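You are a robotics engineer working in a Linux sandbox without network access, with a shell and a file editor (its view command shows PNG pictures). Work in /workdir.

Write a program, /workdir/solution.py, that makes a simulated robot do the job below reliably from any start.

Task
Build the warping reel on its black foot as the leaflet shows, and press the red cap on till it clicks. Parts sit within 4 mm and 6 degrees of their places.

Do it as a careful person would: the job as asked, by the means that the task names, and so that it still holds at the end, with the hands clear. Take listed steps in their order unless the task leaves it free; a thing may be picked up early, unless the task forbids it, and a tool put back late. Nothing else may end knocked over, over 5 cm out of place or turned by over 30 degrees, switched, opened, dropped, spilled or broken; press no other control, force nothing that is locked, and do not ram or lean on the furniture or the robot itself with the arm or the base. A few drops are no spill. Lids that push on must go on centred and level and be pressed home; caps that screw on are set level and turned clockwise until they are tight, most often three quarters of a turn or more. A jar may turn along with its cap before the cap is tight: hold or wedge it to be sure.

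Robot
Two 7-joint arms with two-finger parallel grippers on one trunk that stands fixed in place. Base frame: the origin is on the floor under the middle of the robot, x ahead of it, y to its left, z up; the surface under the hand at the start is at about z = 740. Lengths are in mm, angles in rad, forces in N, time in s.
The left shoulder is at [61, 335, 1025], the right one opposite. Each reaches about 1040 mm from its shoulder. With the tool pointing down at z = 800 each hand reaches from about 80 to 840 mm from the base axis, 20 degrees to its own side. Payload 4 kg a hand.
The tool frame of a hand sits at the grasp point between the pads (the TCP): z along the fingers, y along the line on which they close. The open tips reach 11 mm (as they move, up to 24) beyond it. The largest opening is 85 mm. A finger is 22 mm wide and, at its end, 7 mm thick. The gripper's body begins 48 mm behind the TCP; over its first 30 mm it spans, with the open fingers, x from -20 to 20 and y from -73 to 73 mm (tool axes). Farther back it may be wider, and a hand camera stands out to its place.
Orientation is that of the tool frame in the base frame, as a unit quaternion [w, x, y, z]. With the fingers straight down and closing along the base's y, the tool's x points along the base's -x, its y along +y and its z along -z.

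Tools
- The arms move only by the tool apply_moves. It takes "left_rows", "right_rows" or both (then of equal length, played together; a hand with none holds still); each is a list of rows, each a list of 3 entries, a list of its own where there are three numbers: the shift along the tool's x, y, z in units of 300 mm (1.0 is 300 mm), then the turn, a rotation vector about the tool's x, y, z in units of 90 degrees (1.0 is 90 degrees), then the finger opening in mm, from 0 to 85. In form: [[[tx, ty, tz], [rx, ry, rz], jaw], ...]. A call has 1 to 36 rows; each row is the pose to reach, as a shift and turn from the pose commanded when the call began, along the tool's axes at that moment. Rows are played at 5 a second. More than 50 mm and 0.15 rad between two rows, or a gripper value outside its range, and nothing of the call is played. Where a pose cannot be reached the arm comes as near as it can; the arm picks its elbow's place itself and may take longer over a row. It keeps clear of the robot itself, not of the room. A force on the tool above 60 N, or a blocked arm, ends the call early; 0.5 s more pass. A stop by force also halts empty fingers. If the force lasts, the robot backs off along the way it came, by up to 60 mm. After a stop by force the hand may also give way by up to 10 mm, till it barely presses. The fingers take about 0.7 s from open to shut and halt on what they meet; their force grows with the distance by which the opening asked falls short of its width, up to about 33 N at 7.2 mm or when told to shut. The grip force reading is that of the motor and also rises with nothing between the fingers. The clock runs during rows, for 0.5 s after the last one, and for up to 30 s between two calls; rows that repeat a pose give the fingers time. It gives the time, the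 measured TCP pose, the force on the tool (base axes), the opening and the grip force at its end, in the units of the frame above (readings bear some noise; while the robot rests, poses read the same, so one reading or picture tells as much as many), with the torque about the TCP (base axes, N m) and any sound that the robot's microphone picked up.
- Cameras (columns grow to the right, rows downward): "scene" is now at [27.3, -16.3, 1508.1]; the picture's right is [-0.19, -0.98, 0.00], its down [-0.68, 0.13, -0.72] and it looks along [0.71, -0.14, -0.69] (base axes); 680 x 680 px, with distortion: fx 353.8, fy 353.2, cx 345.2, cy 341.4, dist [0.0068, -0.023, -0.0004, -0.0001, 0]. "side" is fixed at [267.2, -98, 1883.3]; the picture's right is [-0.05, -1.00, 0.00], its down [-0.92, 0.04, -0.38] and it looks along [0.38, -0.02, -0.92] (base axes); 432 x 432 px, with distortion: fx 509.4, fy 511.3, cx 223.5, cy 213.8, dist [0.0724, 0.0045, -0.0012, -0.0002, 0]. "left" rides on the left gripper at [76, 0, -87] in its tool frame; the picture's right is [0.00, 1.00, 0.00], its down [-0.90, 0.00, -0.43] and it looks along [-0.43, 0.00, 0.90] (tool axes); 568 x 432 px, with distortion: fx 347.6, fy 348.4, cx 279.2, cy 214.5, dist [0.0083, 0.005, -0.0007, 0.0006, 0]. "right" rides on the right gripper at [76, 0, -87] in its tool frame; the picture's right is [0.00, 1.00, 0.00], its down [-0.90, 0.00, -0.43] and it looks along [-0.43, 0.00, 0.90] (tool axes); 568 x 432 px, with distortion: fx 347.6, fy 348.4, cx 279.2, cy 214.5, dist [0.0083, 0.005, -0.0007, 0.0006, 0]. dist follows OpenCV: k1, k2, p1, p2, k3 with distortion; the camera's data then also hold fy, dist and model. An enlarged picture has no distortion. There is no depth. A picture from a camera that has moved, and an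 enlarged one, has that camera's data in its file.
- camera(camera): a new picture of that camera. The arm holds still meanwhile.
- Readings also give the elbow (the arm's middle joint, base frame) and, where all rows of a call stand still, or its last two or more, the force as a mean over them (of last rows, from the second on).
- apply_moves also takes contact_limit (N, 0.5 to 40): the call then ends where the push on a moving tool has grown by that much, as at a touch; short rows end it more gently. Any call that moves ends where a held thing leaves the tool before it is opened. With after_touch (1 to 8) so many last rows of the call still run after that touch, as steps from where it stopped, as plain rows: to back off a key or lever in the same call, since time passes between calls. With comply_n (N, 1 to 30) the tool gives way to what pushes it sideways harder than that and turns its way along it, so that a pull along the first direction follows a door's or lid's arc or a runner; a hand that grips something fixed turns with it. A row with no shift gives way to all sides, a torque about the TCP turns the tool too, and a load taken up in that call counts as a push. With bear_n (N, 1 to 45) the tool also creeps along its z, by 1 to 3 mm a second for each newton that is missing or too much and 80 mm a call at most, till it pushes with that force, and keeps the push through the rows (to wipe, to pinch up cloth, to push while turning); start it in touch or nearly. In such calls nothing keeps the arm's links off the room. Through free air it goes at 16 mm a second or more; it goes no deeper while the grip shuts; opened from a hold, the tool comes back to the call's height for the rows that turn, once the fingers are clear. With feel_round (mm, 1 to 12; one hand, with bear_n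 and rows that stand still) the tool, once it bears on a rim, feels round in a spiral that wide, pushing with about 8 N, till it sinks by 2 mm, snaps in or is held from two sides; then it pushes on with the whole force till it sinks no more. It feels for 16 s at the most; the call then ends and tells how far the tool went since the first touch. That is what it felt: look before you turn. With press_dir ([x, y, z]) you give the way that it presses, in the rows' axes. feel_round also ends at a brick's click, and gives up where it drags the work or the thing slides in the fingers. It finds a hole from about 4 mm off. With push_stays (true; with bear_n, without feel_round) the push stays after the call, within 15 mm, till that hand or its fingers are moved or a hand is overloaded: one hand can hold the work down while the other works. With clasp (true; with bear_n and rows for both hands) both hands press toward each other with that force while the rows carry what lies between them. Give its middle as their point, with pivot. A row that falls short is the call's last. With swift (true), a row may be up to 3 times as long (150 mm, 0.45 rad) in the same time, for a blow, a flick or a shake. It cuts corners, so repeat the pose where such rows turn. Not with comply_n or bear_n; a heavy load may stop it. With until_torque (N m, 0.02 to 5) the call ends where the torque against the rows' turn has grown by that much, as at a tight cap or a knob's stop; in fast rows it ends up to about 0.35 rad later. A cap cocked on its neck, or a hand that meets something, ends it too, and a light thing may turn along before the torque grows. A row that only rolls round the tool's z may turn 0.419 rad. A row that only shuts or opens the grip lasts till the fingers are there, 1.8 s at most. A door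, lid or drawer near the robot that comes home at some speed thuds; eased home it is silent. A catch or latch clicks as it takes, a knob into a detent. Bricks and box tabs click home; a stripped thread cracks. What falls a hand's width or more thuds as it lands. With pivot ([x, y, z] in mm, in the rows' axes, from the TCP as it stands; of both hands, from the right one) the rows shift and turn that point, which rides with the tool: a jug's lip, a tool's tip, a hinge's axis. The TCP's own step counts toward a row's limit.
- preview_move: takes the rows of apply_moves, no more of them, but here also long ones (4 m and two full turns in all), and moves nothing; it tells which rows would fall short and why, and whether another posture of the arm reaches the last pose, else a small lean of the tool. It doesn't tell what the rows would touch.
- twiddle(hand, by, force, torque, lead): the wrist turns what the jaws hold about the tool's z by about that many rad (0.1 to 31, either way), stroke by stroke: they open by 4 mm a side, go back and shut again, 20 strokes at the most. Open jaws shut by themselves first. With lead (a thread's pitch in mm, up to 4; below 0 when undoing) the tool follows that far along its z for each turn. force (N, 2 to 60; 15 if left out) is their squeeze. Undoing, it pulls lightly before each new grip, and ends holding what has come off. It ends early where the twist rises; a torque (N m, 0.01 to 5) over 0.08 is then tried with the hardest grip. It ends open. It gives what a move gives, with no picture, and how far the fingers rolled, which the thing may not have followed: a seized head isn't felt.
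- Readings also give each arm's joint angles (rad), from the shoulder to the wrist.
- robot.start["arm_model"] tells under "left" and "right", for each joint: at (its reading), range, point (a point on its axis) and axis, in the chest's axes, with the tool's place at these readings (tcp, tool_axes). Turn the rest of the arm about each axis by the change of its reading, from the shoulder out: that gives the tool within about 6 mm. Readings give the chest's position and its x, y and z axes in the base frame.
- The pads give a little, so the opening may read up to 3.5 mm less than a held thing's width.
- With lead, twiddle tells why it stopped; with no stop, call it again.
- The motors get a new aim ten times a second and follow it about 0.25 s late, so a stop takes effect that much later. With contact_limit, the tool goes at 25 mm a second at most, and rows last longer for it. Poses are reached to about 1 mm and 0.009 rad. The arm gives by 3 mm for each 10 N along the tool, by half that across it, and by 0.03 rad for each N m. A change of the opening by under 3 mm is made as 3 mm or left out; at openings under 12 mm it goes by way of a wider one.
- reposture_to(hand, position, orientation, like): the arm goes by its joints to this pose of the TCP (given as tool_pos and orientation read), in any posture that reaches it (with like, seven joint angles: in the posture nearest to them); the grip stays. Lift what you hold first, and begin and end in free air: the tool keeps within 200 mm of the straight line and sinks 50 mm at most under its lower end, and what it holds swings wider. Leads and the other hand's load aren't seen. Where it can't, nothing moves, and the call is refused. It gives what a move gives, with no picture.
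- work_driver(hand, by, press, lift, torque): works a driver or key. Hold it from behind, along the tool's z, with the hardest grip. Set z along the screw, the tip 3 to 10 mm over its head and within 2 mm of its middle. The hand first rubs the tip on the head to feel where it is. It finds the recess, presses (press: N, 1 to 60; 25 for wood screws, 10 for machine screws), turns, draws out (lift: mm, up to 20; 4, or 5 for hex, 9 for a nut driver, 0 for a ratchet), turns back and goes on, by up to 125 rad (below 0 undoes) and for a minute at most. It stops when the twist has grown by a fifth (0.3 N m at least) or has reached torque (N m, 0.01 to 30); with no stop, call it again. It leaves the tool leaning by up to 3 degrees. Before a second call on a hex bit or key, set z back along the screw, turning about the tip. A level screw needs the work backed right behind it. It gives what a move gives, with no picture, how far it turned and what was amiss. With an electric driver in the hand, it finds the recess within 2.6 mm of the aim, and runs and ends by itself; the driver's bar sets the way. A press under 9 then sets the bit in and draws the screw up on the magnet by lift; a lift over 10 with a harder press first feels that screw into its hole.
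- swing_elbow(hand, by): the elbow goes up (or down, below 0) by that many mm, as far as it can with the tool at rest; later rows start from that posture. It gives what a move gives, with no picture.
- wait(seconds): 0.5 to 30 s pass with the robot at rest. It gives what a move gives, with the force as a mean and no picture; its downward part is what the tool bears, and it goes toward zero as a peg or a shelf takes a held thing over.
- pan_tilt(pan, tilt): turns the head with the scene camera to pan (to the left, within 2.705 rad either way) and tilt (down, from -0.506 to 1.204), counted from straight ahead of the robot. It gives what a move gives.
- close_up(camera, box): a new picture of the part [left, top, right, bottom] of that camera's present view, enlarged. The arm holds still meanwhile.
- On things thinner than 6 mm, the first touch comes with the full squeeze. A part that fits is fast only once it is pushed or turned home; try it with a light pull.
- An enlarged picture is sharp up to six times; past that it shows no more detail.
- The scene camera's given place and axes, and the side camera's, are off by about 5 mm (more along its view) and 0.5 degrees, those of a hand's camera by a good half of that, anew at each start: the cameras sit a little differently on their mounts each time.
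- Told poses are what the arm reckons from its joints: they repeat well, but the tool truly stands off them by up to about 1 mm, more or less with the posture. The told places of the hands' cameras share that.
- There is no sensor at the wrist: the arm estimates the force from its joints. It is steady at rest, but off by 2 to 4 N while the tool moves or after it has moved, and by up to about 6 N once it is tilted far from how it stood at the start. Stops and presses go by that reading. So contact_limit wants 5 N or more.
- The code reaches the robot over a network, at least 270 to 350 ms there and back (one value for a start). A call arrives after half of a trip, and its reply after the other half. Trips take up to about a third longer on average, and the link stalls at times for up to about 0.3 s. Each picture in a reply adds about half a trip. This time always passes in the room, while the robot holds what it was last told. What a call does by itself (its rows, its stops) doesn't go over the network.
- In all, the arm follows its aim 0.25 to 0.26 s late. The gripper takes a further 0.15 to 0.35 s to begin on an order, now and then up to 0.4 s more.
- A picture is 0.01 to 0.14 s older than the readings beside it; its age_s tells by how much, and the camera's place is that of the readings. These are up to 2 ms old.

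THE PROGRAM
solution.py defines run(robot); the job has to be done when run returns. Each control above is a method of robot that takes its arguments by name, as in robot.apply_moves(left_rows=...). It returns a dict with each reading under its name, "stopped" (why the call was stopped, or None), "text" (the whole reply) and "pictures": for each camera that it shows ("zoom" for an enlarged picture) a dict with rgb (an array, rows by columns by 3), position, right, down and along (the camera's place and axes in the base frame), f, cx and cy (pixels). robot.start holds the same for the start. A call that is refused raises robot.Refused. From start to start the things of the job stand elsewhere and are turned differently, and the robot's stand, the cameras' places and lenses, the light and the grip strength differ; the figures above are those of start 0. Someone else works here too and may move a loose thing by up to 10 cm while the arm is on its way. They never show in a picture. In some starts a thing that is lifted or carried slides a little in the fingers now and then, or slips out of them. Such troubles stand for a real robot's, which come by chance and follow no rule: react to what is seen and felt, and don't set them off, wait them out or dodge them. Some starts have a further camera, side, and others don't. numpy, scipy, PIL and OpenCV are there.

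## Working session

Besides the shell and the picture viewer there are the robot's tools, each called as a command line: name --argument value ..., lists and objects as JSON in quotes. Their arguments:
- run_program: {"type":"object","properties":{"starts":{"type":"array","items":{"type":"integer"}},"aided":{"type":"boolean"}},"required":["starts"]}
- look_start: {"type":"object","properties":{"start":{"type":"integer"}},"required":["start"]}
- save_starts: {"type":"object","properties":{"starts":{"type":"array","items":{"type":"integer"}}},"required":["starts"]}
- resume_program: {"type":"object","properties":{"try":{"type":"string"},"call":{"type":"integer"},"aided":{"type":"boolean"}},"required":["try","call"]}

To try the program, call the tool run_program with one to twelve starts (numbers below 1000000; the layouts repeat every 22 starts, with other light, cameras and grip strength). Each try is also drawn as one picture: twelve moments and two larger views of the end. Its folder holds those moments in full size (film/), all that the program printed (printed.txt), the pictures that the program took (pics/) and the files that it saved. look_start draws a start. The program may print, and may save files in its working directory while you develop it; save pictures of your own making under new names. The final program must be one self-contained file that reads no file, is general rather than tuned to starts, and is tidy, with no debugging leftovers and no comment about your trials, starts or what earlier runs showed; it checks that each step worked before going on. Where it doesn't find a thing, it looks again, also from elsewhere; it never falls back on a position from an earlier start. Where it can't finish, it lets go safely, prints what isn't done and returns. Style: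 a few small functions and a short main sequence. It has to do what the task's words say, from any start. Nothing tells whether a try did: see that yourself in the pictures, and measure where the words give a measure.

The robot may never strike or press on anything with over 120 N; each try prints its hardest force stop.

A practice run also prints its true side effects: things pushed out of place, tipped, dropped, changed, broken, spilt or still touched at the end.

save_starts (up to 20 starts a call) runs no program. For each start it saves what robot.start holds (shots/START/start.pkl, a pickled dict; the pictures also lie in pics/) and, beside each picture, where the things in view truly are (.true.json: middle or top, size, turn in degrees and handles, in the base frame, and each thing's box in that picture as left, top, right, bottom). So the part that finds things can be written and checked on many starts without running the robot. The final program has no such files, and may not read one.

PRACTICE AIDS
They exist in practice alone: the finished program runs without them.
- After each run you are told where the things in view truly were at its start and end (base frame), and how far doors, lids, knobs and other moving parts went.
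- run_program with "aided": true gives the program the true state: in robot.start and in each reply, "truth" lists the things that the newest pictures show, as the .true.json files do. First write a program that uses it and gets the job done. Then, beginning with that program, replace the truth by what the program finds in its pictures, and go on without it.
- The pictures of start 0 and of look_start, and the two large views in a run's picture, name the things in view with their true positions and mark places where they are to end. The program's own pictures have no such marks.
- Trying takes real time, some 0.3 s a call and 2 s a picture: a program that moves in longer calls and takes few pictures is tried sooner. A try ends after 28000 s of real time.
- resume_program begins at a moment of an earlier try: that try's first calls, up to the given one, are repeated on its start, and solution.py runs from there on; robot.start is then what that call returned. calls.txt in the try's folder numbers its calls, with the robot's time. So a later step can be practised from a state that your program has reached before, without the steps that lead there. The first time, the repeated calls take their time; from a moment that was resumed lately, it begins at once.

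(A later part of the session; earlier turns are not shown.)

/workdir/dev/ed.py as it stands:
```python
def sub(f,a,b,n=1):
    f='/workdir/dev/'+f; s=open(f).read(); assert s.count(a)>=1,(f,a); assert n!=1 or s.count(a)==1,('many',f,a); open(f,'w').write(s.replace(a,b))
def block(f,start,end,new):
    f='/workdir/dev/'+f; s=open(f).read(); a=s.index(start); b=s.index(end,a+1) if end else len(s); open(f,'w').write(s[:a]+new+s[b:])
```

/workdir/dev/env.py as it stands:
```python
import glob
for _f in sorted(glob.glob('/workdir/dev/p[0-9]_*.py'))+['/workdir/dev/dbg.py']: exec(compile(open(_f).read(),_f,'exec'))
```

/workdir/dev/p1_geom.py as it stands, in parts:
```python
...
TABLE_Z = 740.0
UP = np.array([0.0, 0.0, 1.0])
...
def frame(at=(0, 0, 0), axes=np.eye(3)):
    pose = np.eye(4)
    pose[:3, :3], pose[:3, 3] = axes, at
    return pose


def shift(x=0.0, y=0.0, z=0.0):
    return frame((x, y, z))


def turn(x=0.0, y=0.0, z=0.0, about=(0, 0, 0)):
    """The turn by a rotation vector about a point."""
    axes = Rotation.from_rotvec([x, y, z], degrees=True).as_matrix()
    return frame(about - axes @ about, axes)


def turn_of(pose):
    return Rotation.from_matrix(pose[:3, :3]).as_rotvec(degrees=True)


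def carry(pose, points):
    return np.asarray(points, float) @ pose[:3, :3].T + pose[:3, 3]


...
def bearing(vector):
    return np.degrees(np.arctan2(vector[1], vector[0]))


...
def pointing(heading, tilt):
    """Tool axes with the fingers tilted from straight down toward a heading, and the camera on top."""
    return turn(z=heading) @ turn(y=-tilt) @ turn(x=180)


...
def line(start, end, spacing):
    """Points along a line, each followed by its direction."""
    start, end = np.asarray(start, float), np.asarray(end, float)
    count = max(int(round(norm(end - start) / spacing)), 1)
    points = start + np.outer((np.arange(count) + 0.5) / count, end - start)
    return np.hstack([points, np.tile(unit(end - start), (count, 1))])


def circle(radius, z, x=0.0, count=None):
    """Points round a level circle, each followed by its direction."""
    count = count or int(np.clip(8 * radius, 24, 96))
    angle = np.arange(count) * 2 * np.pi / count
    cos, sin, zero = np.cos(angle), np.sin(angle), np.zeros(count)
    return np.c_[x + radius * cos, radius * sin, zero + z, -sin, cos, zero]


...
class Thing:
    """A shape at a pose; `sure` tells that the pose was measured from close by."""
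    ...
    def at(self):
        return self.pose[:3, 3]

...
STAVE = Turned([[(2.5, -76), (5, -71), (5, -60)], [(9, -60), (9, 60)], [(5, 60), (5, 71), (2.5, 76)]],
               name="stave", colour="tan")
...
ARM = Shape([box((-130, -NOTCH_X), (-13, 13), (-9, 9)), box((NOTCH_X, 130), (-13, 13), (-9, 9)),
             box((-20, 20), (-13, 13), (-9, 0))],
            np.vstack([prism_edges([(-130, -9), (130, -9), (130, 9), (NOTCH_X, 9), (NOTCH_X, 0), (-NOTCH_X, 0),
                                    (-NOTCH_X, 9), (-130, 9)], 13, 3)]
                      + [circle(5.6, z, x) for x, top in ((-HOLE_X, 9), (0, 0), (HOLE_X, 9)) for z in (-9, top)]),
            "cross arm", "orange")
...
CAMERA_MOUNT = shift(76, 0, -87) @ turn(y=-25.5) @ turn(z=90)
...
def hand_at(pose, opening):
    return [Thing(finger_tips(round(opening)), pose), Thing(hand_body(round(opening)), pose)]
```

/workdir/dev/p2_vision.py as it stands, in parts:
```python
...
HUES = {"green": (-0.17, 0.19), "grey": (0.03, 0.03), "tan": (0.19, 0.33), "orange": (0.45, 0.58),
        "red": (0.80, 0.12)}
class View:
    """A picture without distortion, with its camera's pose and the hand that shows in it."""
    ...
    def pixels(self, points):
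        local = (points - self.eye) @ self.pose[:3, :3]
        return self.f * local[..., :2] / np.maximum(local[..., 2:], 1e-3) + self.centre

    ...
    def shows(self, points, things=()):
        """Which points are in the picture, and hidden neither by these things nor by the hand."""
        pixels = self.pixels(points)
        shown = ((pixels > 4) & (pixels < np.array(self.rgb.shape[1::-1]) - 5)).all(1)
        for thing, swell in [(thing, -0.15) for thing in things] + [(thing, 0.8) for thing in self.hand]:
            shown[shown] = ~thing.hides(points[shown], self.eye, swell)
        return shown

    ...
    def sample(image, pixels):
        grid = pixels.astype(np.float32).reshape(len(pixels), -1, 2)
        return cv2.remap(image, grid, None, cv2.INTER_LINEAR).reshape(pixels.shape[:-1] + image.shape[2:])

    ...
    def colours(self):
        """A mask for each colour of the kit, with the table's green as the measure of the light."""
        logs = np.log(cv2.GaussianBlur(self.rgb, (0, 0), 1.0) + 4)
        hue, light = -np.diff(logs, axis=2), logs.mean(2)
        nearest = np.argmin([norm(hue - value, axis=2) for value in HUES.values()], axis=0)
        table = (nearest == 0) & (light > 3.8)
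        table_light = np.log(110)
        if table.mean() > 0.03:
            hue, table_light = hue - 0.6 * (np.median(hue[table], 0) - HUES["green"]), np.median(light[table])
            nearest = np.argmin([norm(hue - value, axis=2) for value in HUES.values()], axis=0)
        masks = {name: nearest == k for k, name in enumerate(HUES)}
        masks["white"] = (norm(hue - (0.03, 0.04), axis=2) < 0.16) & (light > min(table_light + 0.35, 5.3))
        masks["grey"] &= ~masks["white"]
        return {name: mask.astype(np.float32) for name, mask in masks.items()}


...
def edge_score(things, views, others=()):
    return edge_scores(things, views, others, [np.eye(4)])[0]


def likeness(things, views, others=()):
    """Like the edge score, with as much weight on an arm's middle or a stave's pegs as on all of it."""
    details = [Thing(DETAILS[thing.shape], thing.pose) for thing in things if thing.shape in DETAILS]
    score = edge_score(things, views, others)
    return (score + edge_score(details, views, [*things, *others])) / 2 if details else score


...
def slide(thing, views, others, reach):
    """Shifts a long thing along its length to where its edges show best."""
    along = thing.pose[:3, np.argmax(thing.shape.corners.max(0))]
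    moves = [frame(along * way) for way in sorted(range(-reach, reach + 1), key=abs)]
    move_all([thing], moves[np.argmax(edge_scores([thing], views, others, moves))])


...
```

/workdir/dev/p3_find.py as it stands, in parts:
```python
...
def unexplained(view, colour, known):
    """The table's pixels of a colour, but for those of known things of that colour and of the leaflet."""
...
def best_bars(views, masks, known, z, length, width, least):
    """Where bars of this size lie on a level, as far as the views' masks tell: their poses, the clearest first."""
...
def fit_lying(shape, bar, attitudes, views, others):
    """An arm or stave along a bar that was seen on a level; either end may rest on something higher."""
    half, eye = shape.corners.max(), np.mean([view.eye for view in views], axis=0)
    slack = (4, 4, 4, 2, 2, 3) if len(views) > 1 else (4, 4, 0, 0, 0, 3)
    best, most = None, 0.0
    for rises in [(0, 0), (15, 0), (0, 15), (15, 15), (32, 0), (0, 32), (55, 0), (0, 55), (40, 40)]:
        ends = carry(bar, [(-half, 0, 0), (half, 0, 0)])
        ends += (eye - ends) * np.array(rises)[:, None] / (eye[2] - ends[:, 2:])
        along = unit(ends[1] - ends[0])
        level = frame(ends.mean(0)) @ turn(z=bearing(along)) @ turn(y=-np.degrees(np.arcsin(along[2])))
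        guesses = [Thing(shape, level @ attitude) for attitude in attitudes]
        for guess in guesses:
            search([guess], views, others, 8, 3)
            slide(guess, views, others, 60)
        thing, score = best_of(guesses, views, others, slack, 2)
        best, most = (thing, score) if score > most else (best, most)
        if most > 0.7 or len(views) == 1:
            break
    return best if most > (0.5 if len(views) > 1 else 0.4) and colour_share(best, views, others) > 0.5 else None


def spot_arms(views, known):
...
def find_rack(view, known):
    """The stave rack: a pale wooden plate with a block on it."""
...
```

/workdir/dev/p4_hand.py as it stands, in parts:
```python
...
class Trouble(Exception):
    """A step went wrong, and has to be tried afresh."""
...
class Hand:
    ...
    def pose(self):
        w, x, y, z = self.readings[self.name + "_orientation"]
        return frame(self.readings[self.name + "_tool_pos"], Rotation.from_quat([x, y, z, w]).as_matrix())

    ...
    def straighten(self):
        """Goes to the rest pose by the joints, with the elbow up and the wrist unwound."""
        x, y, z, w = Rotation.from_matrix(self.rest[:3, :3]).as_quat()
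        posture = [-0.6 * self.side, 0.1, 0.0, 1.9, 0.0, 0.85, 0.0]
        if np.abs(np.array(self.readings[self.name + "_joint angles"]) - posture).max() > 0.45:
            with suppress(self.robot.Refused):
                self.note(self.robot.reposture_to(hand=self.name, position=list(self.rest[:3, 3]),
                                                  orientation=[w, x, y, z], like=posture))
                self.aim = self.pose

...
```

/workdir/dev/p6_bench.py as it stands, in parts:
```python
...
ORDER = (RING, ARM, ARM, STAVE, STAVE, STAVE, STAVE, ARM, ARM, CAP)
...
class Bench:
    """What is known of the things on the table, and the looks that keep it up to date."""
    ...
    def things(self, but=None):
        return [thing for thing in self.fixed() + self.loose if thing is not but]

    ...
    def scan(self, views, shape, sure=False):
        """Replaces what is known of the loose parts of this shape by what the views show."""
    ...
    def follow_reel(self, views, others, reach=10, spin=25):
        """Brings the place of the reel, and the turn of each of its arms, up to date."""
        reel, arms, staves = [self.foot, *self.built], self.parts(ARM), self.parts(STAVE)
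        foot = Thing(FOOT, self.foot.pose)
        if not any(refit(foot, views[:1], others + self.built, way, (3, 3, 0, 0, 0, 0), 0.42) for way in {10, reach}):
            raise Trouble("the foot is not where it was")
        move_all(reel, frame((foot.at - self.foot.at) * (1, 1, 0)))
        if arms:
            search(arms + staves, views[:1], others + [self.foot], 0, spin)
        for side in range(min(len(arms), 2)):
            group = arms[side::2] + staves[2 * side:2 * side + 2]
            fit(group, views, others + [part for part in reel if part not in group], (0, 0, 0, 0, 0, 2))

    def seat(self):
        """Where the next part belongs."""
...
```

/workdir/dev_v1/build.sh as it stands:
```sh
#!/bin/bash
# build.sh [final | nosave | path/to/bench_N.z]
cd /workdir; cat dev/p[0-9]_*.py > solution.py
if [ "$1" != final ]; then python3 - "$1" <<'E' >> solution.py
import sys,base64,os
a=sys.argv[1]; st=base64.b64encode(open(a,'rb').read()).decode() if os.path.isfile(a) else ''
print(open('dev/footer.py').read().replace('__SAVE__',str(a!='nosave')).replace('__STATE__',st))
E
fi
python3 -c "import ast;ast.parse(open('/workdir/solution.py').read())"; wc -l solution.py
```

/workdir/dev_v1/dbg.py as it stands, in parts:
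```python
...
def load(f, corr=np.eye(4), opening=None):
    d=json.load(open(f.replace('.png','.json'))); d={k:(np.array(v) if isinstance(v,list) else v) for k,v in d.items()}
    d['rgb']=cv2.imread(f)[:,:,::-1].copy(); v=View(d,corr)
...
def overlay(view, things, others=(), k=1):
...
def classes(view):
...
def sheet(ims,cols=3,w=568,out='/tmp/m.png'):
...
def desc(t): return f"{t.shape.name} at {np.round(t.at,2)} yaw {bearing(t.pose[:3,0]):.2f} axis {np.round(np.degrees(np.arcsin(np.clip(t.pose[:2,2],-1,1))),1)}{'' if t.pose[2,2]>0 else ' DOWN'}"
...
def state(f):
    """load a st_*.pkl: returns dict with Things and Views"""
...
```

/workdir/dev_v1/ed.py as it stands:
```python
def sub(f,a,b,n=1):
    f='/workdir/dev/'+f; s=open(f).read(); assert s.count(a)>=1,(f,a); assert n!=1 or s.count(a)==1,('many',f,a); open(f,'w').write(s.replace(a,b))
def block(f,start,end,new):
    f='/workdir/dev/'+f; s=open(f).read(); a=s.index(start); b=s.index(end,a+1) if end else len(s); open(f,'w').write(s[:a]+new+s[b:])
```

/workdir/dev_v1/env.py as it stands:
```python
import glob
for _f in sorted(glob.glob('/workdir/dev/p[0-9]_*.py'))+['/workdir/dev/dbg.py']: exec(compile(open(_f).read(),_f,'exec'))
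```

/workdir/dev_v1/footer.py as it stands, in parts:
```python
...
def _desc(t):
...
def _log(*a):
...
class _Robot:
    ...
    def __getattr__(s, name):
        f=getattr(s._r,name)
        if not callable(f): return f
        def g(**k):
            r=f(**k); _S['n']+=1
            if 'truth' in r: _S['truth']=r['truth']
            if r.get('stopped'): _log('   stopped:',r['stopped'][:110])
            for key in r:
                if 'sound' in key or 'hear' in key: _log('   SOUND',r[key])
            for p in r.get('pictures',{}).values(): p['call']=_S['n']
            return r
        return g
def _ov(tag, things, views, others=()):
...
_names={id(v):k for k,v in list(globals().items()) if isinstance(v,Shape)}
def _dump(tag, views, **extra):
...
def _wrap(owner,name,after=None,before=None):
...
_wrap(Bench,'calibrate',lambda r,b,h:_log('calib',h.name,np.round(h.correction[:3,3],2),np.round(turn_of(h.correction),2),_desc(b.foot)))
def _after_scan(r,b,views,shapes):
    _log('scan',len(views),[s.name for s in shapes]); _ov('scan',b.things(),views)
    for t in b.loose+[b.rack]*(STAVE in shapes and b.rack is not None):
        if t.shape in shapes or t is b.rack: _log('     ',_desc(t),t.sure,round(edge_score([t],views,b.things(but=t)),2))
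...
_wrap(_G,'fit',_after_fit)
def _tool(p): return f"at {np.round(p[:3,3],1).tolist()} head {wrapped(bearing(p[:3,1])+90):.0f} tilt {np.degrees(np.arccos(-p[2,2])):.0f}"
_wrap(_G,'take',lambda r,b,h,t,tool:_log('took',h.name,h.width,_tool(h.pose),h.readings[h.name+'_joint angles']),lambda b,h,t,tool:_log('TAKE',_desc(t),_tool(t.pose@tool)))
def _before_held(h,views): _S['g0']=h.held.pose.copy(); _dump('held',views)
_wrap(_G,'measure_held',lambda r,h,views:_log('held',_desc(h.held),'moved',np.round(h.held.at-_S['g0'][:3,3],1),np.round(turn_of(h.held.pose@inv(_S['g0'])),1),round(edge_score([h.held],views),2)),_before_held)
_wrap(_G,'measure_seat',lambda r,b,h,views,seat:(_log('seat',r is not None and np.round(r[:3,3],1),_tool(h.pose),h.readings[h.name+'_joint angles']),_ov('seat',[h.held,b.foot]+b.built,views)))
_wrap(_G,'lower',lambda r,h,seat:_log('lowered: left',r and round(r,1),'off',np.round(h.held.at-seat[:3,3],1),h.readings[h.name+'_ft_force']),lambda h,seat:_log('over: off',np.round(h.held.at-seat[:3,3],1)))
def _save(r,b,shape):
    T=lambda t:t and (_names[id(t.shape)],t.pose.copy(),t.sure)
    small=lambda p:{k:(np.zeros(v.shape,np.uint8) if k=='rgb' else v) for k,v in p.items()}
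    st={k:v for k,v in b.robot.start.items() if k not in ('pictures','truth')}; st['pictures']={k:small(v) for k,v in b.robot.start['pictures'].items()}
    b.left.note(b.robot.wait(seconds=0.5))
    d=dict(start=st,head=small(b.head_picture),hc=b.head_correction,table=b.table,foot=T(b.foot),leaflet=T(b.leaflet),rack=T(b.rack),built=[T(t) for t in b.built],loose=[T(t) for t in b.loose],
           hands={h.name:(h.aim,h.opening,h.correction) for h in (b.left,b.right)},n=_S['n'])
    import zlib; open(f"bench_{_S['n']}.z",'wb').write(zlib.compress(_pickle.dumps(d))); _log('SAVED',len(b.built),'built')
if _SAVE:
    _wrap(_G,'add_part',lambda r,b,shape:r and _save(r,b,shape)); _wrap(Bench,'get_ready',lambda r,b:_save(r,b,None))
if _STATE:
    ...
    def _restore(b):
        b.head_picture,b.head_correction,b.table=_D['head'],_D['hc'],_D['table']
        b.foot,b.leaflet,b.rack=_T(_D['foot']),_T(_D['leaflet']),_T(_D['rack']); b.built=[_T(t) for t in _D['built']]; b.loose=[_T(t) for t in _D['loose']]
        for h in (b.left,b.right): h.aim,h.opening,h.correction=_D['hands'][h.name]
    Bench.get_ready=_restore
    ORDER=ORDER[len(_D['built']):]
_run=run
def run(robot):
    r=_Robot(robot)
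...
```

```bash
cd /workdir; python3 - <<'E'
import pickle,zlib,glob,numpy as np
exec(open('dev/env.py').read())
d=pickle.loads(zlib.decompress(open('runs/007_start0/bench_45.z','rb').read()))
m=d['start']['arm_model']
for k in m: print(k, m[k])
print(d['start']['text'])
def fk(name,q):
    M=m[name]; T=np.eye(4)
    for a,p,ax,qq in zip(M['at'],M['point'],M['axis'],q):
        T=T@turn(*np.degrees(np.array(ax)*(qq-a)),about=np.array(p,float))
    return T
from scipy.optimize import least_squares
for name,side in (('left',1),('right',-1)):
    M=m[name]; tool0=frame(M['tcp'],np.array(M['tool_axes']).T)
    rest = shift(400, 560 * side, 1030-1025) @ pointing(30 * side, 15)
    for like in ([-0.6,0.1,0,1.9,0,0.85,0],[0.6,0.1,0,1.9,0,0.85,0]):
        def res(q):
            e=inv(rest)@fk(name,q)@tool0
            return np.r_[e[:3,3],turn_of(e)*5,0.5*(q-like)]
        r=least_squares(res,like); print(name,like[0],r.x,r.cost)
E
grep -n "SOUND" runs/0*/printed.txt | head
```

```text
left {'at': [0.22427, 0.35605, -0.4393, 1.33134, 0.1487, 1.48772, 2.49024], 'range': [[-3.05433, 3.05433], [-2.19911, 2.19911], [-3.05433, 3.05433], [0.03491, 2.53073], [-3.05433, 3.05433], [-2.04204, 2.04204], [-3.05433, 3.05433]], 'point': [[60.0, 330.0, -128.4], [61.2, 335.2, 0.0], [134.1, 325.1, 197.2], [201.9, 303.8, 395.3], [363.2, 172.7, 378.7], [447.0, 108.5, 369.8], [446.7, 108.4, 202.3]], 'axis': [[0.0, 0.0, -1.0], [0.2224, 0.9749, 0.0], [0.3399, -0.0775, 0.9373], [0.5899, 0.7937, -0.1483], [0.7922, -0.6045, -0.0841], [0.6066, 0.795, -0.0006], [-0.0013, 0.0002, -1.0]], 'slides': [False, False, False, False, False, False, False], 'tcp': [446.5, 108.5, 60.3], 'tool_axes': [[-1.0, 0.0005, 0.0013], [0.0005, 1.0, 0.0002], [-0.0013, 0.0002, -1.0]]}
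right {'at': [-0.67178, 0.45658, 0.44977, 1.48458, -0.20246, 1.24564, -1.99404], 'range': [[-3.05433, 3.05433], [-2.19911, 2.19911], [-3.05433, 3.05433], [0.03491, 2.53073], [-3.05433, 3.05433], [-2.04204, 2.04204], [-3.05433, 3.05433]], 'point': [[60.0, -330.0, -128.4], [56.7, -334.2, 0.0], [125.3, -396.9, 188.8], [203.4, -451.7, 376.4], [290.3, -628.8, 308.9], [331.8, -720.3, 275.1], [331.9, -720.5, 107.7]], 'axis': [[0.0, 0.0, 1.0], [0.6224, 0.7827, 0.0], [-0.3451, 0.2744, -0.8976], [0.8659, 0.462, -0.1917], [-0.3904, 0.8638, 0.3183], [0.9111, 0.4122, -0.0012], [0.0005, 0.0016, 1.0]], 'slides': [False, False, False, False, False, False, False], 'tcp': [331.8, -720.7, -34.4], 'tool_axes': [[-1.0, -0.0016, 0.0005], [-0.0016, 1.0, -0.0016], [-0.0005, -0.0016, -1.0]]}
time: 0.0
left_tool_pos: [446.4, 108.6, 1085.3]
left_orientation: [-0.001, 0.0, 1.0, 0.0]
left_ft_force: [0.0, 0.0, 0.0]
left_moment: [0.0, 0.0, 0.0]
left_gripper_width: 85.3
left_grasp_force: 0.0
left_joint angles: [0.225, 0.356, -0.44, 1.332, 0.148, 1.487, 2.491]
left_elbow: [201.9, 303.9, 1420.0]
right_tool_pos: [332.1, -720.4, 990.4]
right_orientation: [0.0, -0.001, 1.0, -0.001]
right_ft_force: [0.0, 0.0, 0.0]
right_moment: [0.0, 0.0, 0.0]
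right_gripper_width: 85.3
right_grasp_force: 0.2
right_joint angles: [-0.672, 0.457, 0.45, 1.485, -0.202, 1.246, -1.995]
right_elbow: [204.0, -451.9, 1401.0]
chest position: [0.1, 0.2, 1025.0]
chest axes: [[1.0, 0.0004, 0.0], [-0.0004, 1.0, 0.0], [0.0, 0.0, 1.0]]
head pan, tilt: [-0.194, 0.764]
left -0.6 [-0.62  0.09 -0.    1.86 -0.03  0.94  0.11] 0.0027560200707064182
left 0.6 [-0.09  0.09  0.58  1.87 -0.1   0.94  0.19] 0.10811644792802944
right -0.6 [-0.62  0.09 -0.    1.86 -0.03  0.94  0.11] 0.002747549691444858
right 0.6 [-0.09  0.09  0.58  1.87 -0.1   0.94  0.19] 0.10799158290900217
runs/008_start0/printed.txt:5:[261s #140]    SOUND thud
runs/010_start0/printed.txt:12:[135s #68]    SOUND snap
```

```bash
cd /workdir/dev; python3 - <<'E'
exec(open('ed.py').read())
sub('p4_hand.py','[-0.6 * self.side, 0.1, 0.0, 1.9, 0.0, 0.85, 0.0]','[-0.6, 0.1, 0.0, 1.9, 0.0, 0.9, 0.1]')
sub('p6_bench.py','for way in {10, reach})','for way in (10, reach))')
sub('footer.py',"if not callable(f): return f","if not callable(f) or isinstance(f,type): return f")
sub('footer.py',"""            for key in r:
                if 'sound' in key or 'hear' in key: _log('   SOUND',r[key])
""","""            for key in r:
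                if 'sound' in key or 'hear' in key: _log('   SOUND',repr(key),r[key],[l for l in r['text'].splitlines() if str(r[key]) in l])
            if 'feel_round' in k: _log('   FEEL',{x:r[x] for x in r if x not in ('pictures','truth','text') and not x.startswith(('left_','right_','chest'))},r['text'][:400])
""")
block('footer.py','def _after_scan','def _tool','''def _after_scan(r,b,views,shape,sure=False):
    _log('scan',len(views),shape.name,'sure' if sure else '')
    if len(views)>1 or shape is STAVE: _ov('scan',b.things(),views)
    for t in b.loose+[b.rack]*(STAVE is shape and b.rack is not None):
        if t.shape is shape or t is b.rack: _log('     ',_desc(t),t.sure,round(likeness([t],views,b.things(but=t)),2))
_wrap(Bench,'scan',_after_scan,lambda b,views,shape,sure=False:_dump('scan_'+_names[id(shape)],views,shape=_names[id(shape)]))
def _after_fit(r,thing,views,others,*a,**k):
    who=_insp.stack()[2].function
    if who=='<genexpr>': who=_insp.stack()[3].function
    if who in ('take','measure_seat','calibrate','follow_reel','inspect'): _log('   fit',who,_desc(thing),r,round(likeness([thing],views,others),2))
    if who in ('take',): _ov(who,[thing],views,others); _dump(who,views,thing=(_names[id(thing.shape)],thing.pose))
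_wrap(_G,'refit',_after_fit)
def _after_best(r,guesses,views,others,*a,**k):
    who=_insp.stack()[2].function
    if who=='check_seated': _log('   seated',_desc(r[0]),round(r[1],2)); _ov(who,[r[0]],views,others); _dump(who,views,thing=(_names[id(r[0].shape)],r[0].pose))
_wrap(_G,'best_of',_after_best)
''')
sub('footer.py',"_log('lowered: left',r and round(r,1),'off',np.round(h.held.at-seat[:3,3],1),","_log('lowered:',r,'off',h.held and np.round(h.held.at-seat[:3,3],1),")
sub('footer.py',"round(edge_score([h.held],views),2))","round(likeness([h.held],views),2))")
sub('footer.py',"d=dict(start=st,","d=dict(green=np.packbits(b.overview.colours['green']>0),ov=(b.overview.f,b.overview.centre,b.overview.pose,b.overview.rgb.shape),start=st,")
sub('footer.py',"_wrap(_G,'add_part',lambda r,b,shape:r and _save(r,b,shape));","_wrap(_G,'check_seated',lambda r,b,h,shape,seat:_save(r,b,shape));")
sub('footer.py',"        for h in (b.left,b.right): h.aim","""        if 'ov' in _D:
            v=b.overview=View.__new__(View); v.f,v.centre,v.pose,sh=_D['ov']; v.eye=v.pose[:3,3]; v.colours={'green':np.unpackbits(_D['green'])[:sh[0]*sh[1]].reshape(sh[:2]).astype(np.float32)}
        for h in (b.left,b.right): h.aim""")
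sub('footer.py',"    ORDER=ORDER[len(_D['built']):]\n","")
sub('footer.py',"_run=run\n","""def _timed(owner,name):
    t=[]
    _wrap(owner,name,lambda r,*a,**k:(lambda d:d>1.5 and _log('   CPU',name,round(d,1)))(_time.process_time()-t.pop()),lambda *a,**k:t.append(_time.process_time()))
for _o,_n in ((_G,'plan'),(Hand,'route'),(Bench,'scan'),(Hand,'viewpoints'),(_G,'measure_held'),(_G,'find_rack'),(Bench,'seat'),(_G,'stand_by')): _timed(_o,_n)
_ti=Trouble.__init__
def _trouble(s,*a): _ti(s,*a); _log('TROUBLE',*a)
Trouble.__init__=_trouble
_run=run
""")
E
./build.sh; cat /tmp/t3.py
```

```text
1701 solution.py
exec(open('/workdir/dev/env.py').read())
import pickle,time
ims=[]
for s in range(20):
    d=pickle.load(open(f'shots/{s}/start.pkl','rb')); v=View(d['pictures']['scene'])
    T={}
    for f in glob.glob(f'shots/{s}/pics/*.true.json'):
        for t in json.load(open(f))['things']: T[t['name']]=t['centre']
    t0=time.time(); foot=find_foot(v); tb=table_outline(v); leaf=foot and find_leaflet(v.keep_to(tb),foot)
    print(s,foot and np.round(foot.at[:2]),T.get('reel foot'),leaf and (np.round(leaf.at[:2]),round(bearing(leaf.pose[:3,0]))),leaf and np.round(carry(inv(leaf.pose),foot.at)),round(time.time()-t0,1))
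    if s in (0,3,5,9,11,17): ims.append(classes(v)[180:560])
sheet(ims,3,560)
```

```bash
cd /workdir; cat > /tmp/t10.py <<'E'
exec(open('/workdir/dev/env.py').read())
import time,sys
# re-run the finders on stored scans
for f in sorted(glob.glob('runs/00[789]_start0/st_*_scan.pkl')):
    d=state(f); print('==',f,d['shapes'],len(d['views']))
    b=Bench.__new__(Bench); b.foot,b.leaflet,b.rack,b.built,b.loose,b.table=d['foot'],d['leaflet'],d['rack'],d['built'],d['loose'],d['table']
    for sh in d['shapes']:
        sh=globals()[sh]; t0=time.time()
        if sh is STAVE and len(d['views'])==1:
            b.rack=find_rack(d['views'][0],[t for t in b.things(but=b.rack) if t.shape is not STAVE or t in b.built]); print('   rack',b.rack and desc(b.rack))
        b.scan(d['views'],sh,True)
        for t in b.loose:
            if t.shape is sh: print('   ',desc(t),round(likeness([t],d['views'],b.things(but=t)),2))
        print('   time',round(time.time()-t0,1))
E
python3 /tmp/t10.py; python3 /tmp/t3.py
```

```text
== runs/007_start0/st_009_scan.pkl ['ARM', 'STAVE', 'RING', 'CAP'] 1
    cross arm at [701.92 149.26 755.  ] yaw 0.42 axis [-0. -0.] DOWN 0.85
    cross arm at [702.83  94.34 755.  ] yaw 0.48 axis [ 0. -0.] 0.79
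    cross arm at [701.77 204.34 755.  ] yaw 0.38 axis [0. 0.] 0.79
    cross arm at [700.39 259.53 755.  ] yaw 0.28 axis [-0. -0.] DOWN 0.84
   time 2.3
   rack rack at [ 690.39 -363.53  740.  ] yaw -0.21 axis [ 0. -0.]
    stave at [ 700.87 -392.57  824.  ] yaw -0.21 axis [0.  0.4] 0.66
    stave at [ 700.7  -332.81  823.87] yaw -0.21 axis [0.3 0.3] 0.64
    stave at [ 758.68 -393.17  824.12] yaw -0.21 axis [0.4 0.2] 0.67
    stave at [ 758.47 -333.28  823.69] yaw -0.21 axis [-0.2  0.4] 0.64
   time 1.9
    bearing ring at [ 614.74 -358.88  751.  ] yaw -0.00 axis [ 0. -0.] 0.83
   time 0.2
    cap at [ 576.3 -420.7  751. ] yaw 0.00 axis [0. 0.] 0.74
   time 0.0
== runs/007_start0/st_044_scan.pkl ['STAVE'] 2
    stave at [ 709.01 -389.86  823.01] yaw -0.19 axis [-0.1  0.1] 0.63
    stave at [ 708.85 -329.52  823.  ] yaw -0.19 axis [-0.  -0.3] 0.6
    stave at [ 766.13 -390.53  822.93] yaw -0.19 axis [0.6 0.6] 0.65
    stave at [ 766.85 -330.25  823.01] yaw -0.19 axis [-0.1  0.4] 0.64
   time 0.8
== runs/007_start0/st_052_scan.pkl ['RING'] 2
    bearing ring at [ 622.72 -356.14  748.57] yaw -90.11 axis [ 0.  -0.6] 0.92
   time 1.2
== runs/007_start0/st_094_scan.pkl ['ARM'] 2
    cross arm at [710.49 156.52 753.54] yaw 0.89 axis [-0.3 -2.2] DOWN 0.9
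    cross arm at [709.32 212.98 754.05] yaw 0.91 axis [ 0.3 -0.4] 0.84
    cross arm at [708.61 268.85 753.69] yaw 0.95 axis [-0.3  0.3] DOWN 0.86
    cross arm at [826.54 102.87 753.25] yaw 0.38 axis [-1.3 -0.4] DOWN 0.77
   time 5.3
== runs/008_start0/st_289_scan.pkl ['ARM', 'STAVE', 'RING', 'CAP'] 1
    cross arm at [707.91 209.23 755.  ] yaw 0.40 axis [0. 0.] 0.79
    cross arm at [695.13  37.92 755.  ] yaw 6.23 axis [-0. -0.] DOWN 0.85
   time 2.3
   rack rack at [ 697.43 -358.44  740.  ] yaw -0.14 axis [ 0. -0.]
   time 1.6
   time 0.0
    cap at [ 582.31 -415.91  751.  ] yaw 0.00 axis [0. 0.] 0.73
   time 0.0
== runs/008_start0/st_296_scan.pkl ['ARM'] 2
    cross arm at [698.61  39.8  749.23] yaw 6.65 axis [-0.4 -0.9] DOWN 0.86
    cross arm at [709.19 213.01 753.81] yaw 0.93 axis [ 0.3 -0.5] 0.8
   time 3.2
== runs/009_start0/st_329_scan.pkl ['ARM'] 2
    cross arm at [709.78 157.13 753.97] yaw 0.97 axis [-0.3  1.1] DOWN 0.87
   time 6.3
0 [ 687. -141.] [694.0, -137.0, 841.0] (array([ 856., -111.]), 0) [-168.  -31.    0.] 0.8
1 [617. -41.] [621.0, -50.0, 841.0] (array([759., -92.]), -2) [-144.   47.   -0.] 0.8
2 [ 661. -188.] [649.0, -177.0, 841.0] (array([ 882., -158.]), -1) [-221.  -32.    0.] 0.8
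3 [698.  -6.] [695.0, -2.0, 841.0] (array([ 862., -122.]), -1) [-165.  114.   -0.] 1.0
4 [665.  38.] [668.0, 32.0, 841.0] (array([857.,  -1.]), 1) [-192.   43.    0.] 1.0
5 [671. -91.] [671.0, -93.0, 841.0] (array([ 811., -183.]), -1) [-141.   90.   -0.] 0.9
6 [ 605. -113.] None (array([821., -98.]), 1) [-215.  -11.    0.] 0.8
7 [629.  31.] [634.0, 35.0, 841.0] (array([802., -30.]), -2) [-175.   56.    0.] 0.9
8 [675.  41.] [688.0, 30.0, 841.0] (array([803.,  54.]), 1) [-128.  -10.   -0.] 0.9
9 [678.  17.] [673.0, 16.0, 841.0] (array([818.,  51.]), 1) [-140.  -32.    0.] 0.8
10 [ 598. -153.] None (array([842., -28.]), -6) [-228. -152.    0.] 0.8
11 [657.  52.] [661.0, 52.0, 841.0] (array([858., -37.]), -2) [-203.   82.    0.] 1.0
12 [545. -23.] [545.0, -25.0, 841.0] (array([ 762., -123.]), -1) [-219.   95.   -0.] 1.0
13 [634. -28.] [635.0, -22.0, 841.0] (array([821., -53.]), 0) [-187.   23.   -0.] 1.0
14 [ 681. -107.] [692.0, -118.0, 841.0] (array([ 853., -115.]), 0) [-172.    8.   -0.] 0.8
15 [666.  -5.] None (array([811.,  -1.]), 1) [-145.   -2.    0.] 0.9
16 [ 582. -201.] [581.0, -207.0, 841.0] (array([ 767., -192.]), 2) [-186.   -2.    0.] 0.9
17 [683. -89.] [683.0, -86.0, 841.0] (array([803., -88.]), -1) [-121.   -2.    0.] 0.9
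18 [554. -66.] None (array([755., -49.]), 0) [-201.  -17.    0.] 1.0
19 [686. -44.] [686.0, -42.0, 841.0] (array([815., -10.]), -1) [-129.  -35.    0.] 0.9
```

```bash
cd /workdir; cat > /tmp/t11.py <<'E'
exec(open('/workdir/dev/env.py').read())
import time,sys
d=state('runs/007_start0/st_094_scan.pkl'); views=d['views']; known=d['fixed']
masks = [unexplained(view, "orange", known) for view in views]
bars=best_bars(views, masks, known, TABLE_Z + 21, 260, 28, 0.45)
for b in bars: print(b[:3,3],bearing(b[:3,0]))
arms=spot_arms(views,known)
sheet([overlay(v,arms,known) for v in views]+[classes(v) for v in views],2)
E
python3 /tmp/t11.py
```

```text
[709.84 158.59 761.  ] 0.0
[709.84 214.59 761.  ] 0.0
[709.84 270.59 761.  ] 0.0
[775.84 104.59 761.  ] -2.5
```

View /tmp/m.png

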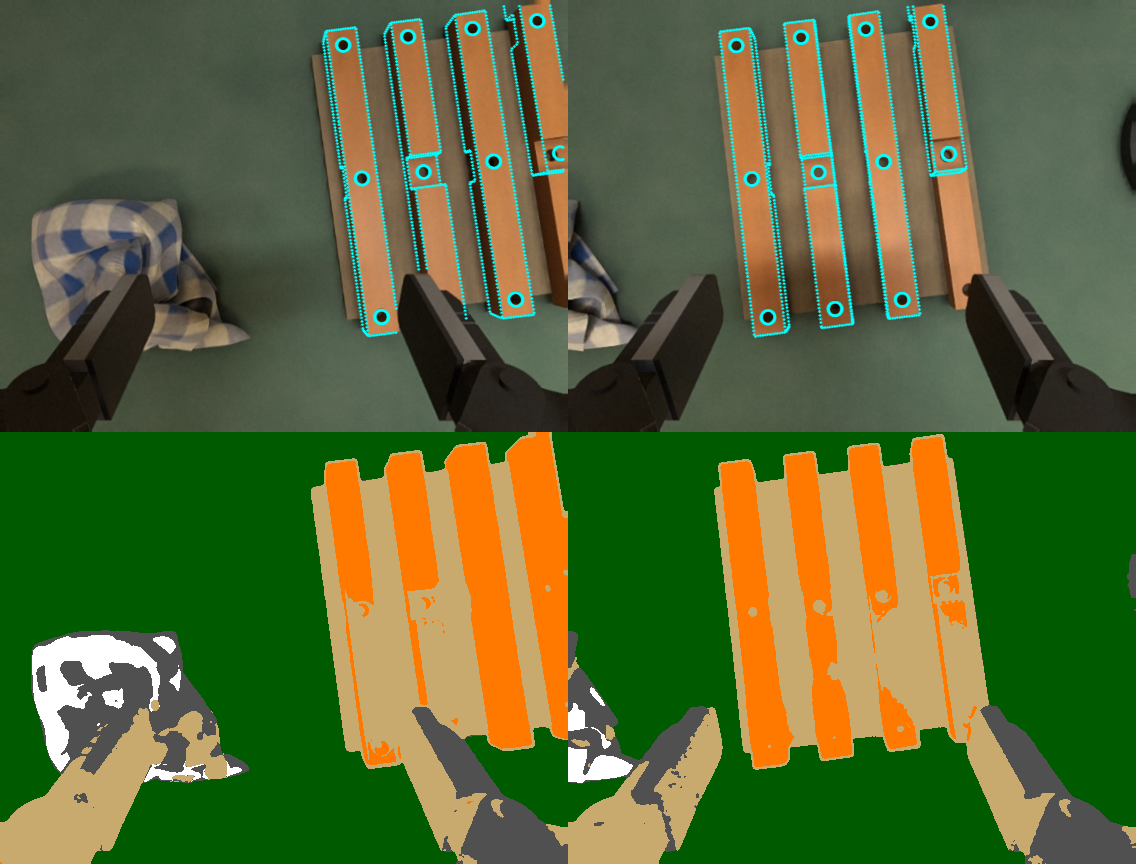

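```bash
cd /workdir; cat > /tmp/t12.py <<'E'
exec(open('/workdir/dev/env.py').read())
def huemap(v):
    logs = np.log(cv2.GaussianBlur(v.rgb, (0, 0), 1.0) + 4)
    hue, light = -np.diff(logs, axis=2), logs.mean(2)
    nearest = np.argmin([norm(hue - value, axis=2) for value in HUES.values()], axis=0)
    table = (nearest == 0) & (light > 3.8)
    if table.mean()>0.03: hue = hue - 0.6 * (np.median(hue[table], 0) - HUES["green"])
    return hue
P={'arm':[], 'tan':[]}
def add(v,arms,tans,others):
    h=huemap(v)
    for a in arms:
        up=1 if a.pose[2,2]>0 else -1
        pts=carry(a.pose,[(x,y,9*up) for x in list(range(-105,-20,3))+list(range(20,105,3)) for y in (-6,0,6)])
        pts=pts[v.shows(pts+UP,others)]
        if len(pts): P['arm'].append(v.sample(h,v.pixels(pts)))
    for pts in tans:
        pts=pts[v.shows(pts+UP,others+arms)]
        if len(pts): P['tan'].append(v.sample(h,v.pixels(pts)))
for f in sorted(glob.glob('runs/00[5789]_start0/st_*.pkl')):
    try: d=state(f)
    except Exception as e: continue
    if d['tag'] not in('scan','take'): continue
    arms=[t for t in d['loose'] if t.shape is ARM and t.sure and abs(t.at[0]-710)<5]
    tans=[]
    if d['rack']: tans=[carry(d['rack'].pose,[(x,y,6) for x in range(-95,-25,4) for y in range(-70,70,6) if abs(x+75)>35 or abs(y)>35])]
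    for v in d['views']: add(v,arms,tans,d['fixed'])
n0={k:len(P[k]) for k in P}
for s in range(20):
    d=pickle.load(open(f'shots/{s}/start.pkl','rb'))
    T={}
    for f in glob.glob(f'shots/{s}/pics/*.true.json'):
        for t in json.load(open(f))['things']: T[t['name']+str(np.round(t['centre']))]=t
    if s==1: print([ (t['name'],t['centre'],t.get('turn')) for t in T.values()])
    for cam in ('left','right'):
        v=View(d['pictures'][cam]); v.hand=hand_at(v.pose@inv(CAMERA_MOUNT),85)
        arms=[Thing(ARM,frame(t['centre'])) for t in T.values() if t['name'].startswith('cross arm')]
        tans=[np.array([a.at+(x,28,-9) for x in range(-80,80,4)]) for a in sorted(arms,key=lambda a:a.at[1])[:-1]]
        add(v,arms,tans,[])
im=np.full((800,800,3),255,np.uint8)
for k,c in (('arm',(0,120,255)),('tan',(200,80,0))):
    for x,y in np.vstack(P[k]): cv2.circle(im,(int(x*800),int(800-y*800)),1,c,-1)
for x,y in HUES.values(): cv2.circle(im,(int(x*800),int(800-y*800)),6,(0,0,0),2)
for g in np.arange(0,1,.1): cv2.line(im,(int(g*800),0),(int(g*800),800),(220,220,220)); cv2.line(im,(0,int(g*800)),(800,int(g*800)),(220,220,220))
cv2.imwrite('/tmp/m.png',im)
E
python3 /tmp/t12.py
```

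```text
[('reel foot', [621.0, -50.0, 841.0], None), ('cross arm', [605.0, 145.0, 755.0], None), ('cross arm', [600.0, 200.0, 755.0], None), ('cross arm', [595.0, 256.0, 755.0], None), ('cross arm', [590.0, 312.0, 755.0], None), ('reel stave', [632.0, -290.0, 824.0], None), ('reel stave', [628.0, -350.0, 824.0], None), ('reel stave', [690.0, -294.0, 824.0], None), ('reel stave', [686.0, -354.0, 824.0], None), ('white bearing ring', [514.0, -403.0, 748.0], None), ('red end cap', [567.0, -339.0, 755.0], None), ('arm board', [597.0, 228.0, 743.0], None), ('blue towel', [540.0, 516.0, 766.0], None)]
```

View /tmp/m.png

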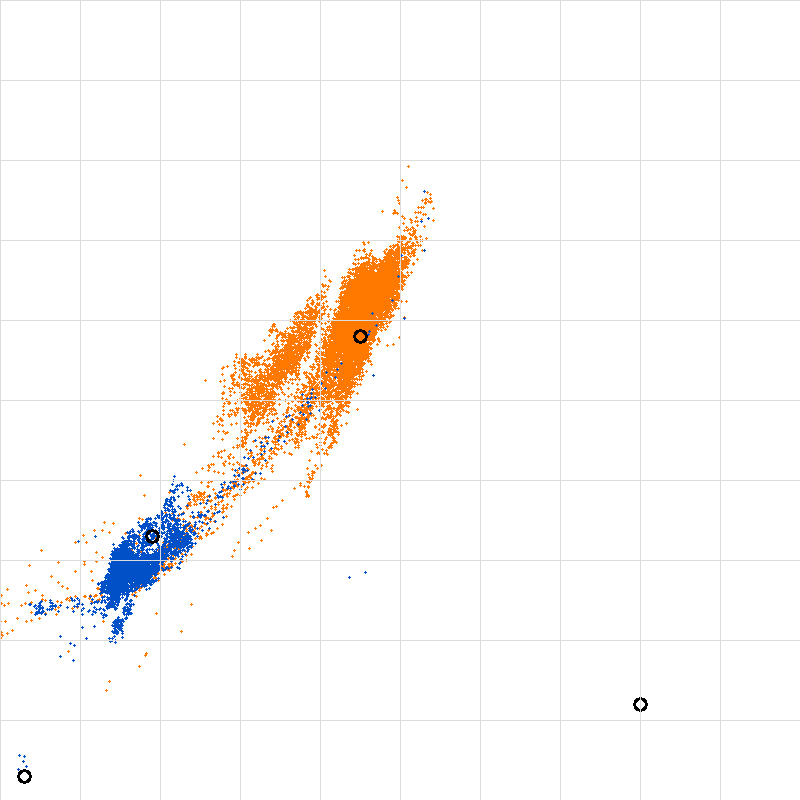

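```bash
cd /workdir; cat > /tmp/t13.py <<'E'
exec(open('/tmp/t12.py').read().split("P={")[0])
d=state('runs/007_start0/st_094_scan.pkl')
for v in d['views']:
    h=huemap(v)
    for y in (101.4,156.6,213,268.8):
        pts=np.array([(x,y+(x-710)*0.016,763) for x in (610,640,670,750,800)]); print(y,np.hstack([v.sample(h,v.pixels(pts)),v.sample(v.rgb,v.pixels(pts))]).round(2).tolist())
d=state('runs/007_start0/st_044_scan.pkl')
for v in d['views']:
    h=huemap(v)
    for t in d['loose']:
        if t.shape is STAVE:
            pts=carry(t.pose,[(0,0,z) for z in (-40,0,40)])+(8.5,0,0); print(np.hstack([v.sample(h,v.pixels(pts)),v.sample(v.rgb,v.pixels(pts))]).round(2).tolist())
E
python3 /tmp/t13.py | sed 's/\(\.[0-9][0-9]\)[0-9]*/\1/g'
```

```text
101.4 [[0.0, 0.0, 0.0, 0.0, 0.0], [0.0, 0.0, 0.0, 0.0, 0.0], [0.41, 0.55, 202.77, 130.02, 71.39], [0.42, 0.57, 199.59, 127.44, 68.88], [0.42, 0.59, 188.86, 120.1, 63.16]]
156.6 [[0.39, 0.48, 201.77, 132.94, 79.32], [0.39, 0.48, 199.48, 131.06, 78.0], [0.37, 0.46, 196.37, 131.27, 79.45], [0.42, 0.55, 186.67, 118.89, 65.21], [0.43, 0.59, 184.43, 115.53, 60.96]]
213 [[0.34, 0.35, 192.07, 132.77, 90.58], [0.34, 0.37, 196.17, 135.85, 90.8], [0.35, 0.38, 194.43, 133.22, 87.39], [0.4, 0.5, 189.16, 123.43, 71.72], [0.41, 0.55, 177.67, 115.07, 62.45]]
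268.8 [[0.35, 0.38, 200.62, 137.64, 91.39], [0.33, 0.34, 200.2, 139.73, 97.2], [0.32, 0.33, 198.49, 139.53, 97.96], [0.41, 0.46, 176.94, 114.04, 69.19], [0.43, 0.55, 168.72, 106.17, 57.65]]
101.4 [[0.35, 0.37, 206.09, 142.98, 96.05], [0.34, 0.35, 213.74, 150.08, 103.83], [0.36, 0.38, 210.36, 144.37, 96.97], [0.4, 0.51, 199.16, 130.42, 75.33], [0.42, 0.55, 190.76, 123.47, 69.52]]
156.6 [[0.4, 0.42, 162.91, 106.31, 67.67], [0.34, 0.34, 204.75, 144.03, 100.15], [0.34, 0.36, 212.8, 148.91, 101.12], [0.41, 0.51, 195.03, 126.5, 73.75], [0.44, 0.6, 190.46, 120.9, 63.38]]
213 [[0.51, 0.61, 130.72, 76.02, 38.71], [0.4, 0.43, 184.89, 122.65, 77.5], [0.4, 0.45, 199.03, 131.45, 80.95], [0.42, 0.55, 205.25, 132.31, 74.78], [0.44, 0.59, 194.52, 122.53, 65.44]]
268.8 [[0.54, 0.66, 136.83, 77.7, 38.28], [0.46, 0.57, 177.43, 109.35, 58.81], [0.42, 0.52, 197.06, 125.9, 72.22], [0.45, 0.6, 195.91, 121.75, 63.69], [0.45, 0.62, 189.61, 117.95, 60.61]]
[[0.22, 0.39, 158.69, 126.81, 84.54], [0.21, 0.38, 176.74, 143.46, 97.18], [0.19, 0.35, 179.85, 148.96, 103.41]]
[[0.21, 0.39, 148.44, 121.13, 80.84], [0.2, 0.38, 152.29, 125.02, 85.04], [0.14, 0.26, 224.09, 195.92, 151.5]]
[[0.24, 0.42, 138.62, 108.0, 69.32], [0.23, 0.42, 138.32, 109.55, 70.35], [0.17, 0.34, 145.27, 120.34, 82.86]]
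[[0.22, 0.4, 148.09, 118.81, 78.91], [0.21, 0.38, 136.75, 111.23, 75.37], [0.16, 0.27, 189.08, 161.72, 123.26]]
[[0.08, 0.26, 251.26, 231.68, 179.4], [0.08, 0.25, 251.28, 230.99, 181.63], [0.03, 0.12, 254.83, 250.21, 226.56]]
[[0.2, 0.37, 204.88, 167.54, 115.69], [0.18, 0.34, 229.8, 191.38, 137.41], [0.15, 0.29, 231.8, 199.56, 151.23]]
[[0.22, 0.49, 179.46, 142.61, 87.2], [0.26, 0.52, 191.71, 147.18, 87.05], [0.18, 0.39, 210.33, 174.54, 118.48]]
[[0.23, 0.43, 180.47, 143.4, 93.48], [0.24, 0.44, 195.08, 152.68, 98.88], [0.17, 0.31, 204.68, 172.38, 127.01]]
```

```bash
cd /workdir/dev; python3 - <<'E'
exec(open('ed.py').read())
sub('p2_vision.py','''        masks["white"] = (norm''','''        wood, reddish = masks["tan"] | masks["orange"], hue[..., 0] > 0.285
        masks["tan"], masks["orange"] = wood & ~reddish, wood & reddish
        masks["white"] = (norm''')
sub('p3_find.py','slide(guess, views, others, 60)','slide(guess, views, others, 100)')
E
cd ..; python3 /tmp/t11.py; python3 /tmp/t10.py | grep -A5 ARM
```

```text
[709.5  269.96 761.  ] 0.0
[709.5  213.96 761.  ] 0.0
[709.5  157.96 761.  ] 0.0
[711.5  103.96 761.  ] 0.0
== runs/007_start0/st_009_scan.pkl ['ARM', 'STAVE', 'RING', 'CAP'] 1
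    cross arm at [702.81  94.34 755.  ] yaw 0.48 axis [ 0. -0.] 0.79
    cross arm at [701.88 149.26 755.  ] yaw 0.43 axis [-0. -0.] DOWN 0.85
    cross arm at [701.82 204.33 755.  ] yaw 0.40 axis [0. 0.] 0.79
    cross arm at [700.51 259.53 755.  ] yaw 0.26 axis [-0. -0.] DOWN 0.84
   time 2.0
--
== runs/007_start0/st_094_scan.pkl ['ARM'] 2
    cross arm at [708.61 268.85 753.69] yaw 0.95 axis [-0.3  0.3] DOWN 0.86
    cross arm at [709.32 212.98 754.05] yaw 0.91 axis [ 0.3 -0.4] 0.84
    cross arm at [710.49 156.52 753.54] yaw 0.89 axis [-0.3 -2.2] DOWN 0.9
    cross arm at [710.92 101.39 754.64] yaw 0.81 axis [0.5 0.5] 0.85
   time 5.9
== runs/008_start0/st_289_scan.pkl ['ARM', 'STAVE', 'RING', 'CAP'] 1
    cross arm at [707.87 209.25 755.  ] yaw 0.40 axis [0. 0.] 0.79
    cross arm at [695.18  37.92 755.  ] yaw 6.23 axis [-0. -0.] DOWN 0.84
   time 3.3
   rack rack at [ 697.7  -358.44  740.  ] yaw -0.14 axis [ 0. -0.]
   time 1.8
--
== runs/008_start0/st_296_scan.pkl ['ARM'] 2
    cross arm at [698.61  39.8  749.23] yaw 6.64 axis [-0.4 -0.9] DOWN 0.86
    cross arm at [709.2  213.01 753.81] yaw 0.93 axis [ 0.3 -0.5] 0.8
   time 3.3
== runs/009_start0/st_329_scan.pkl ['ARM'] 2
    cross arm at [709.78 157.13 753.97] yaw 0.97 axis [-0.3  1. ] DOWN 0.87
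   time 6.1
```

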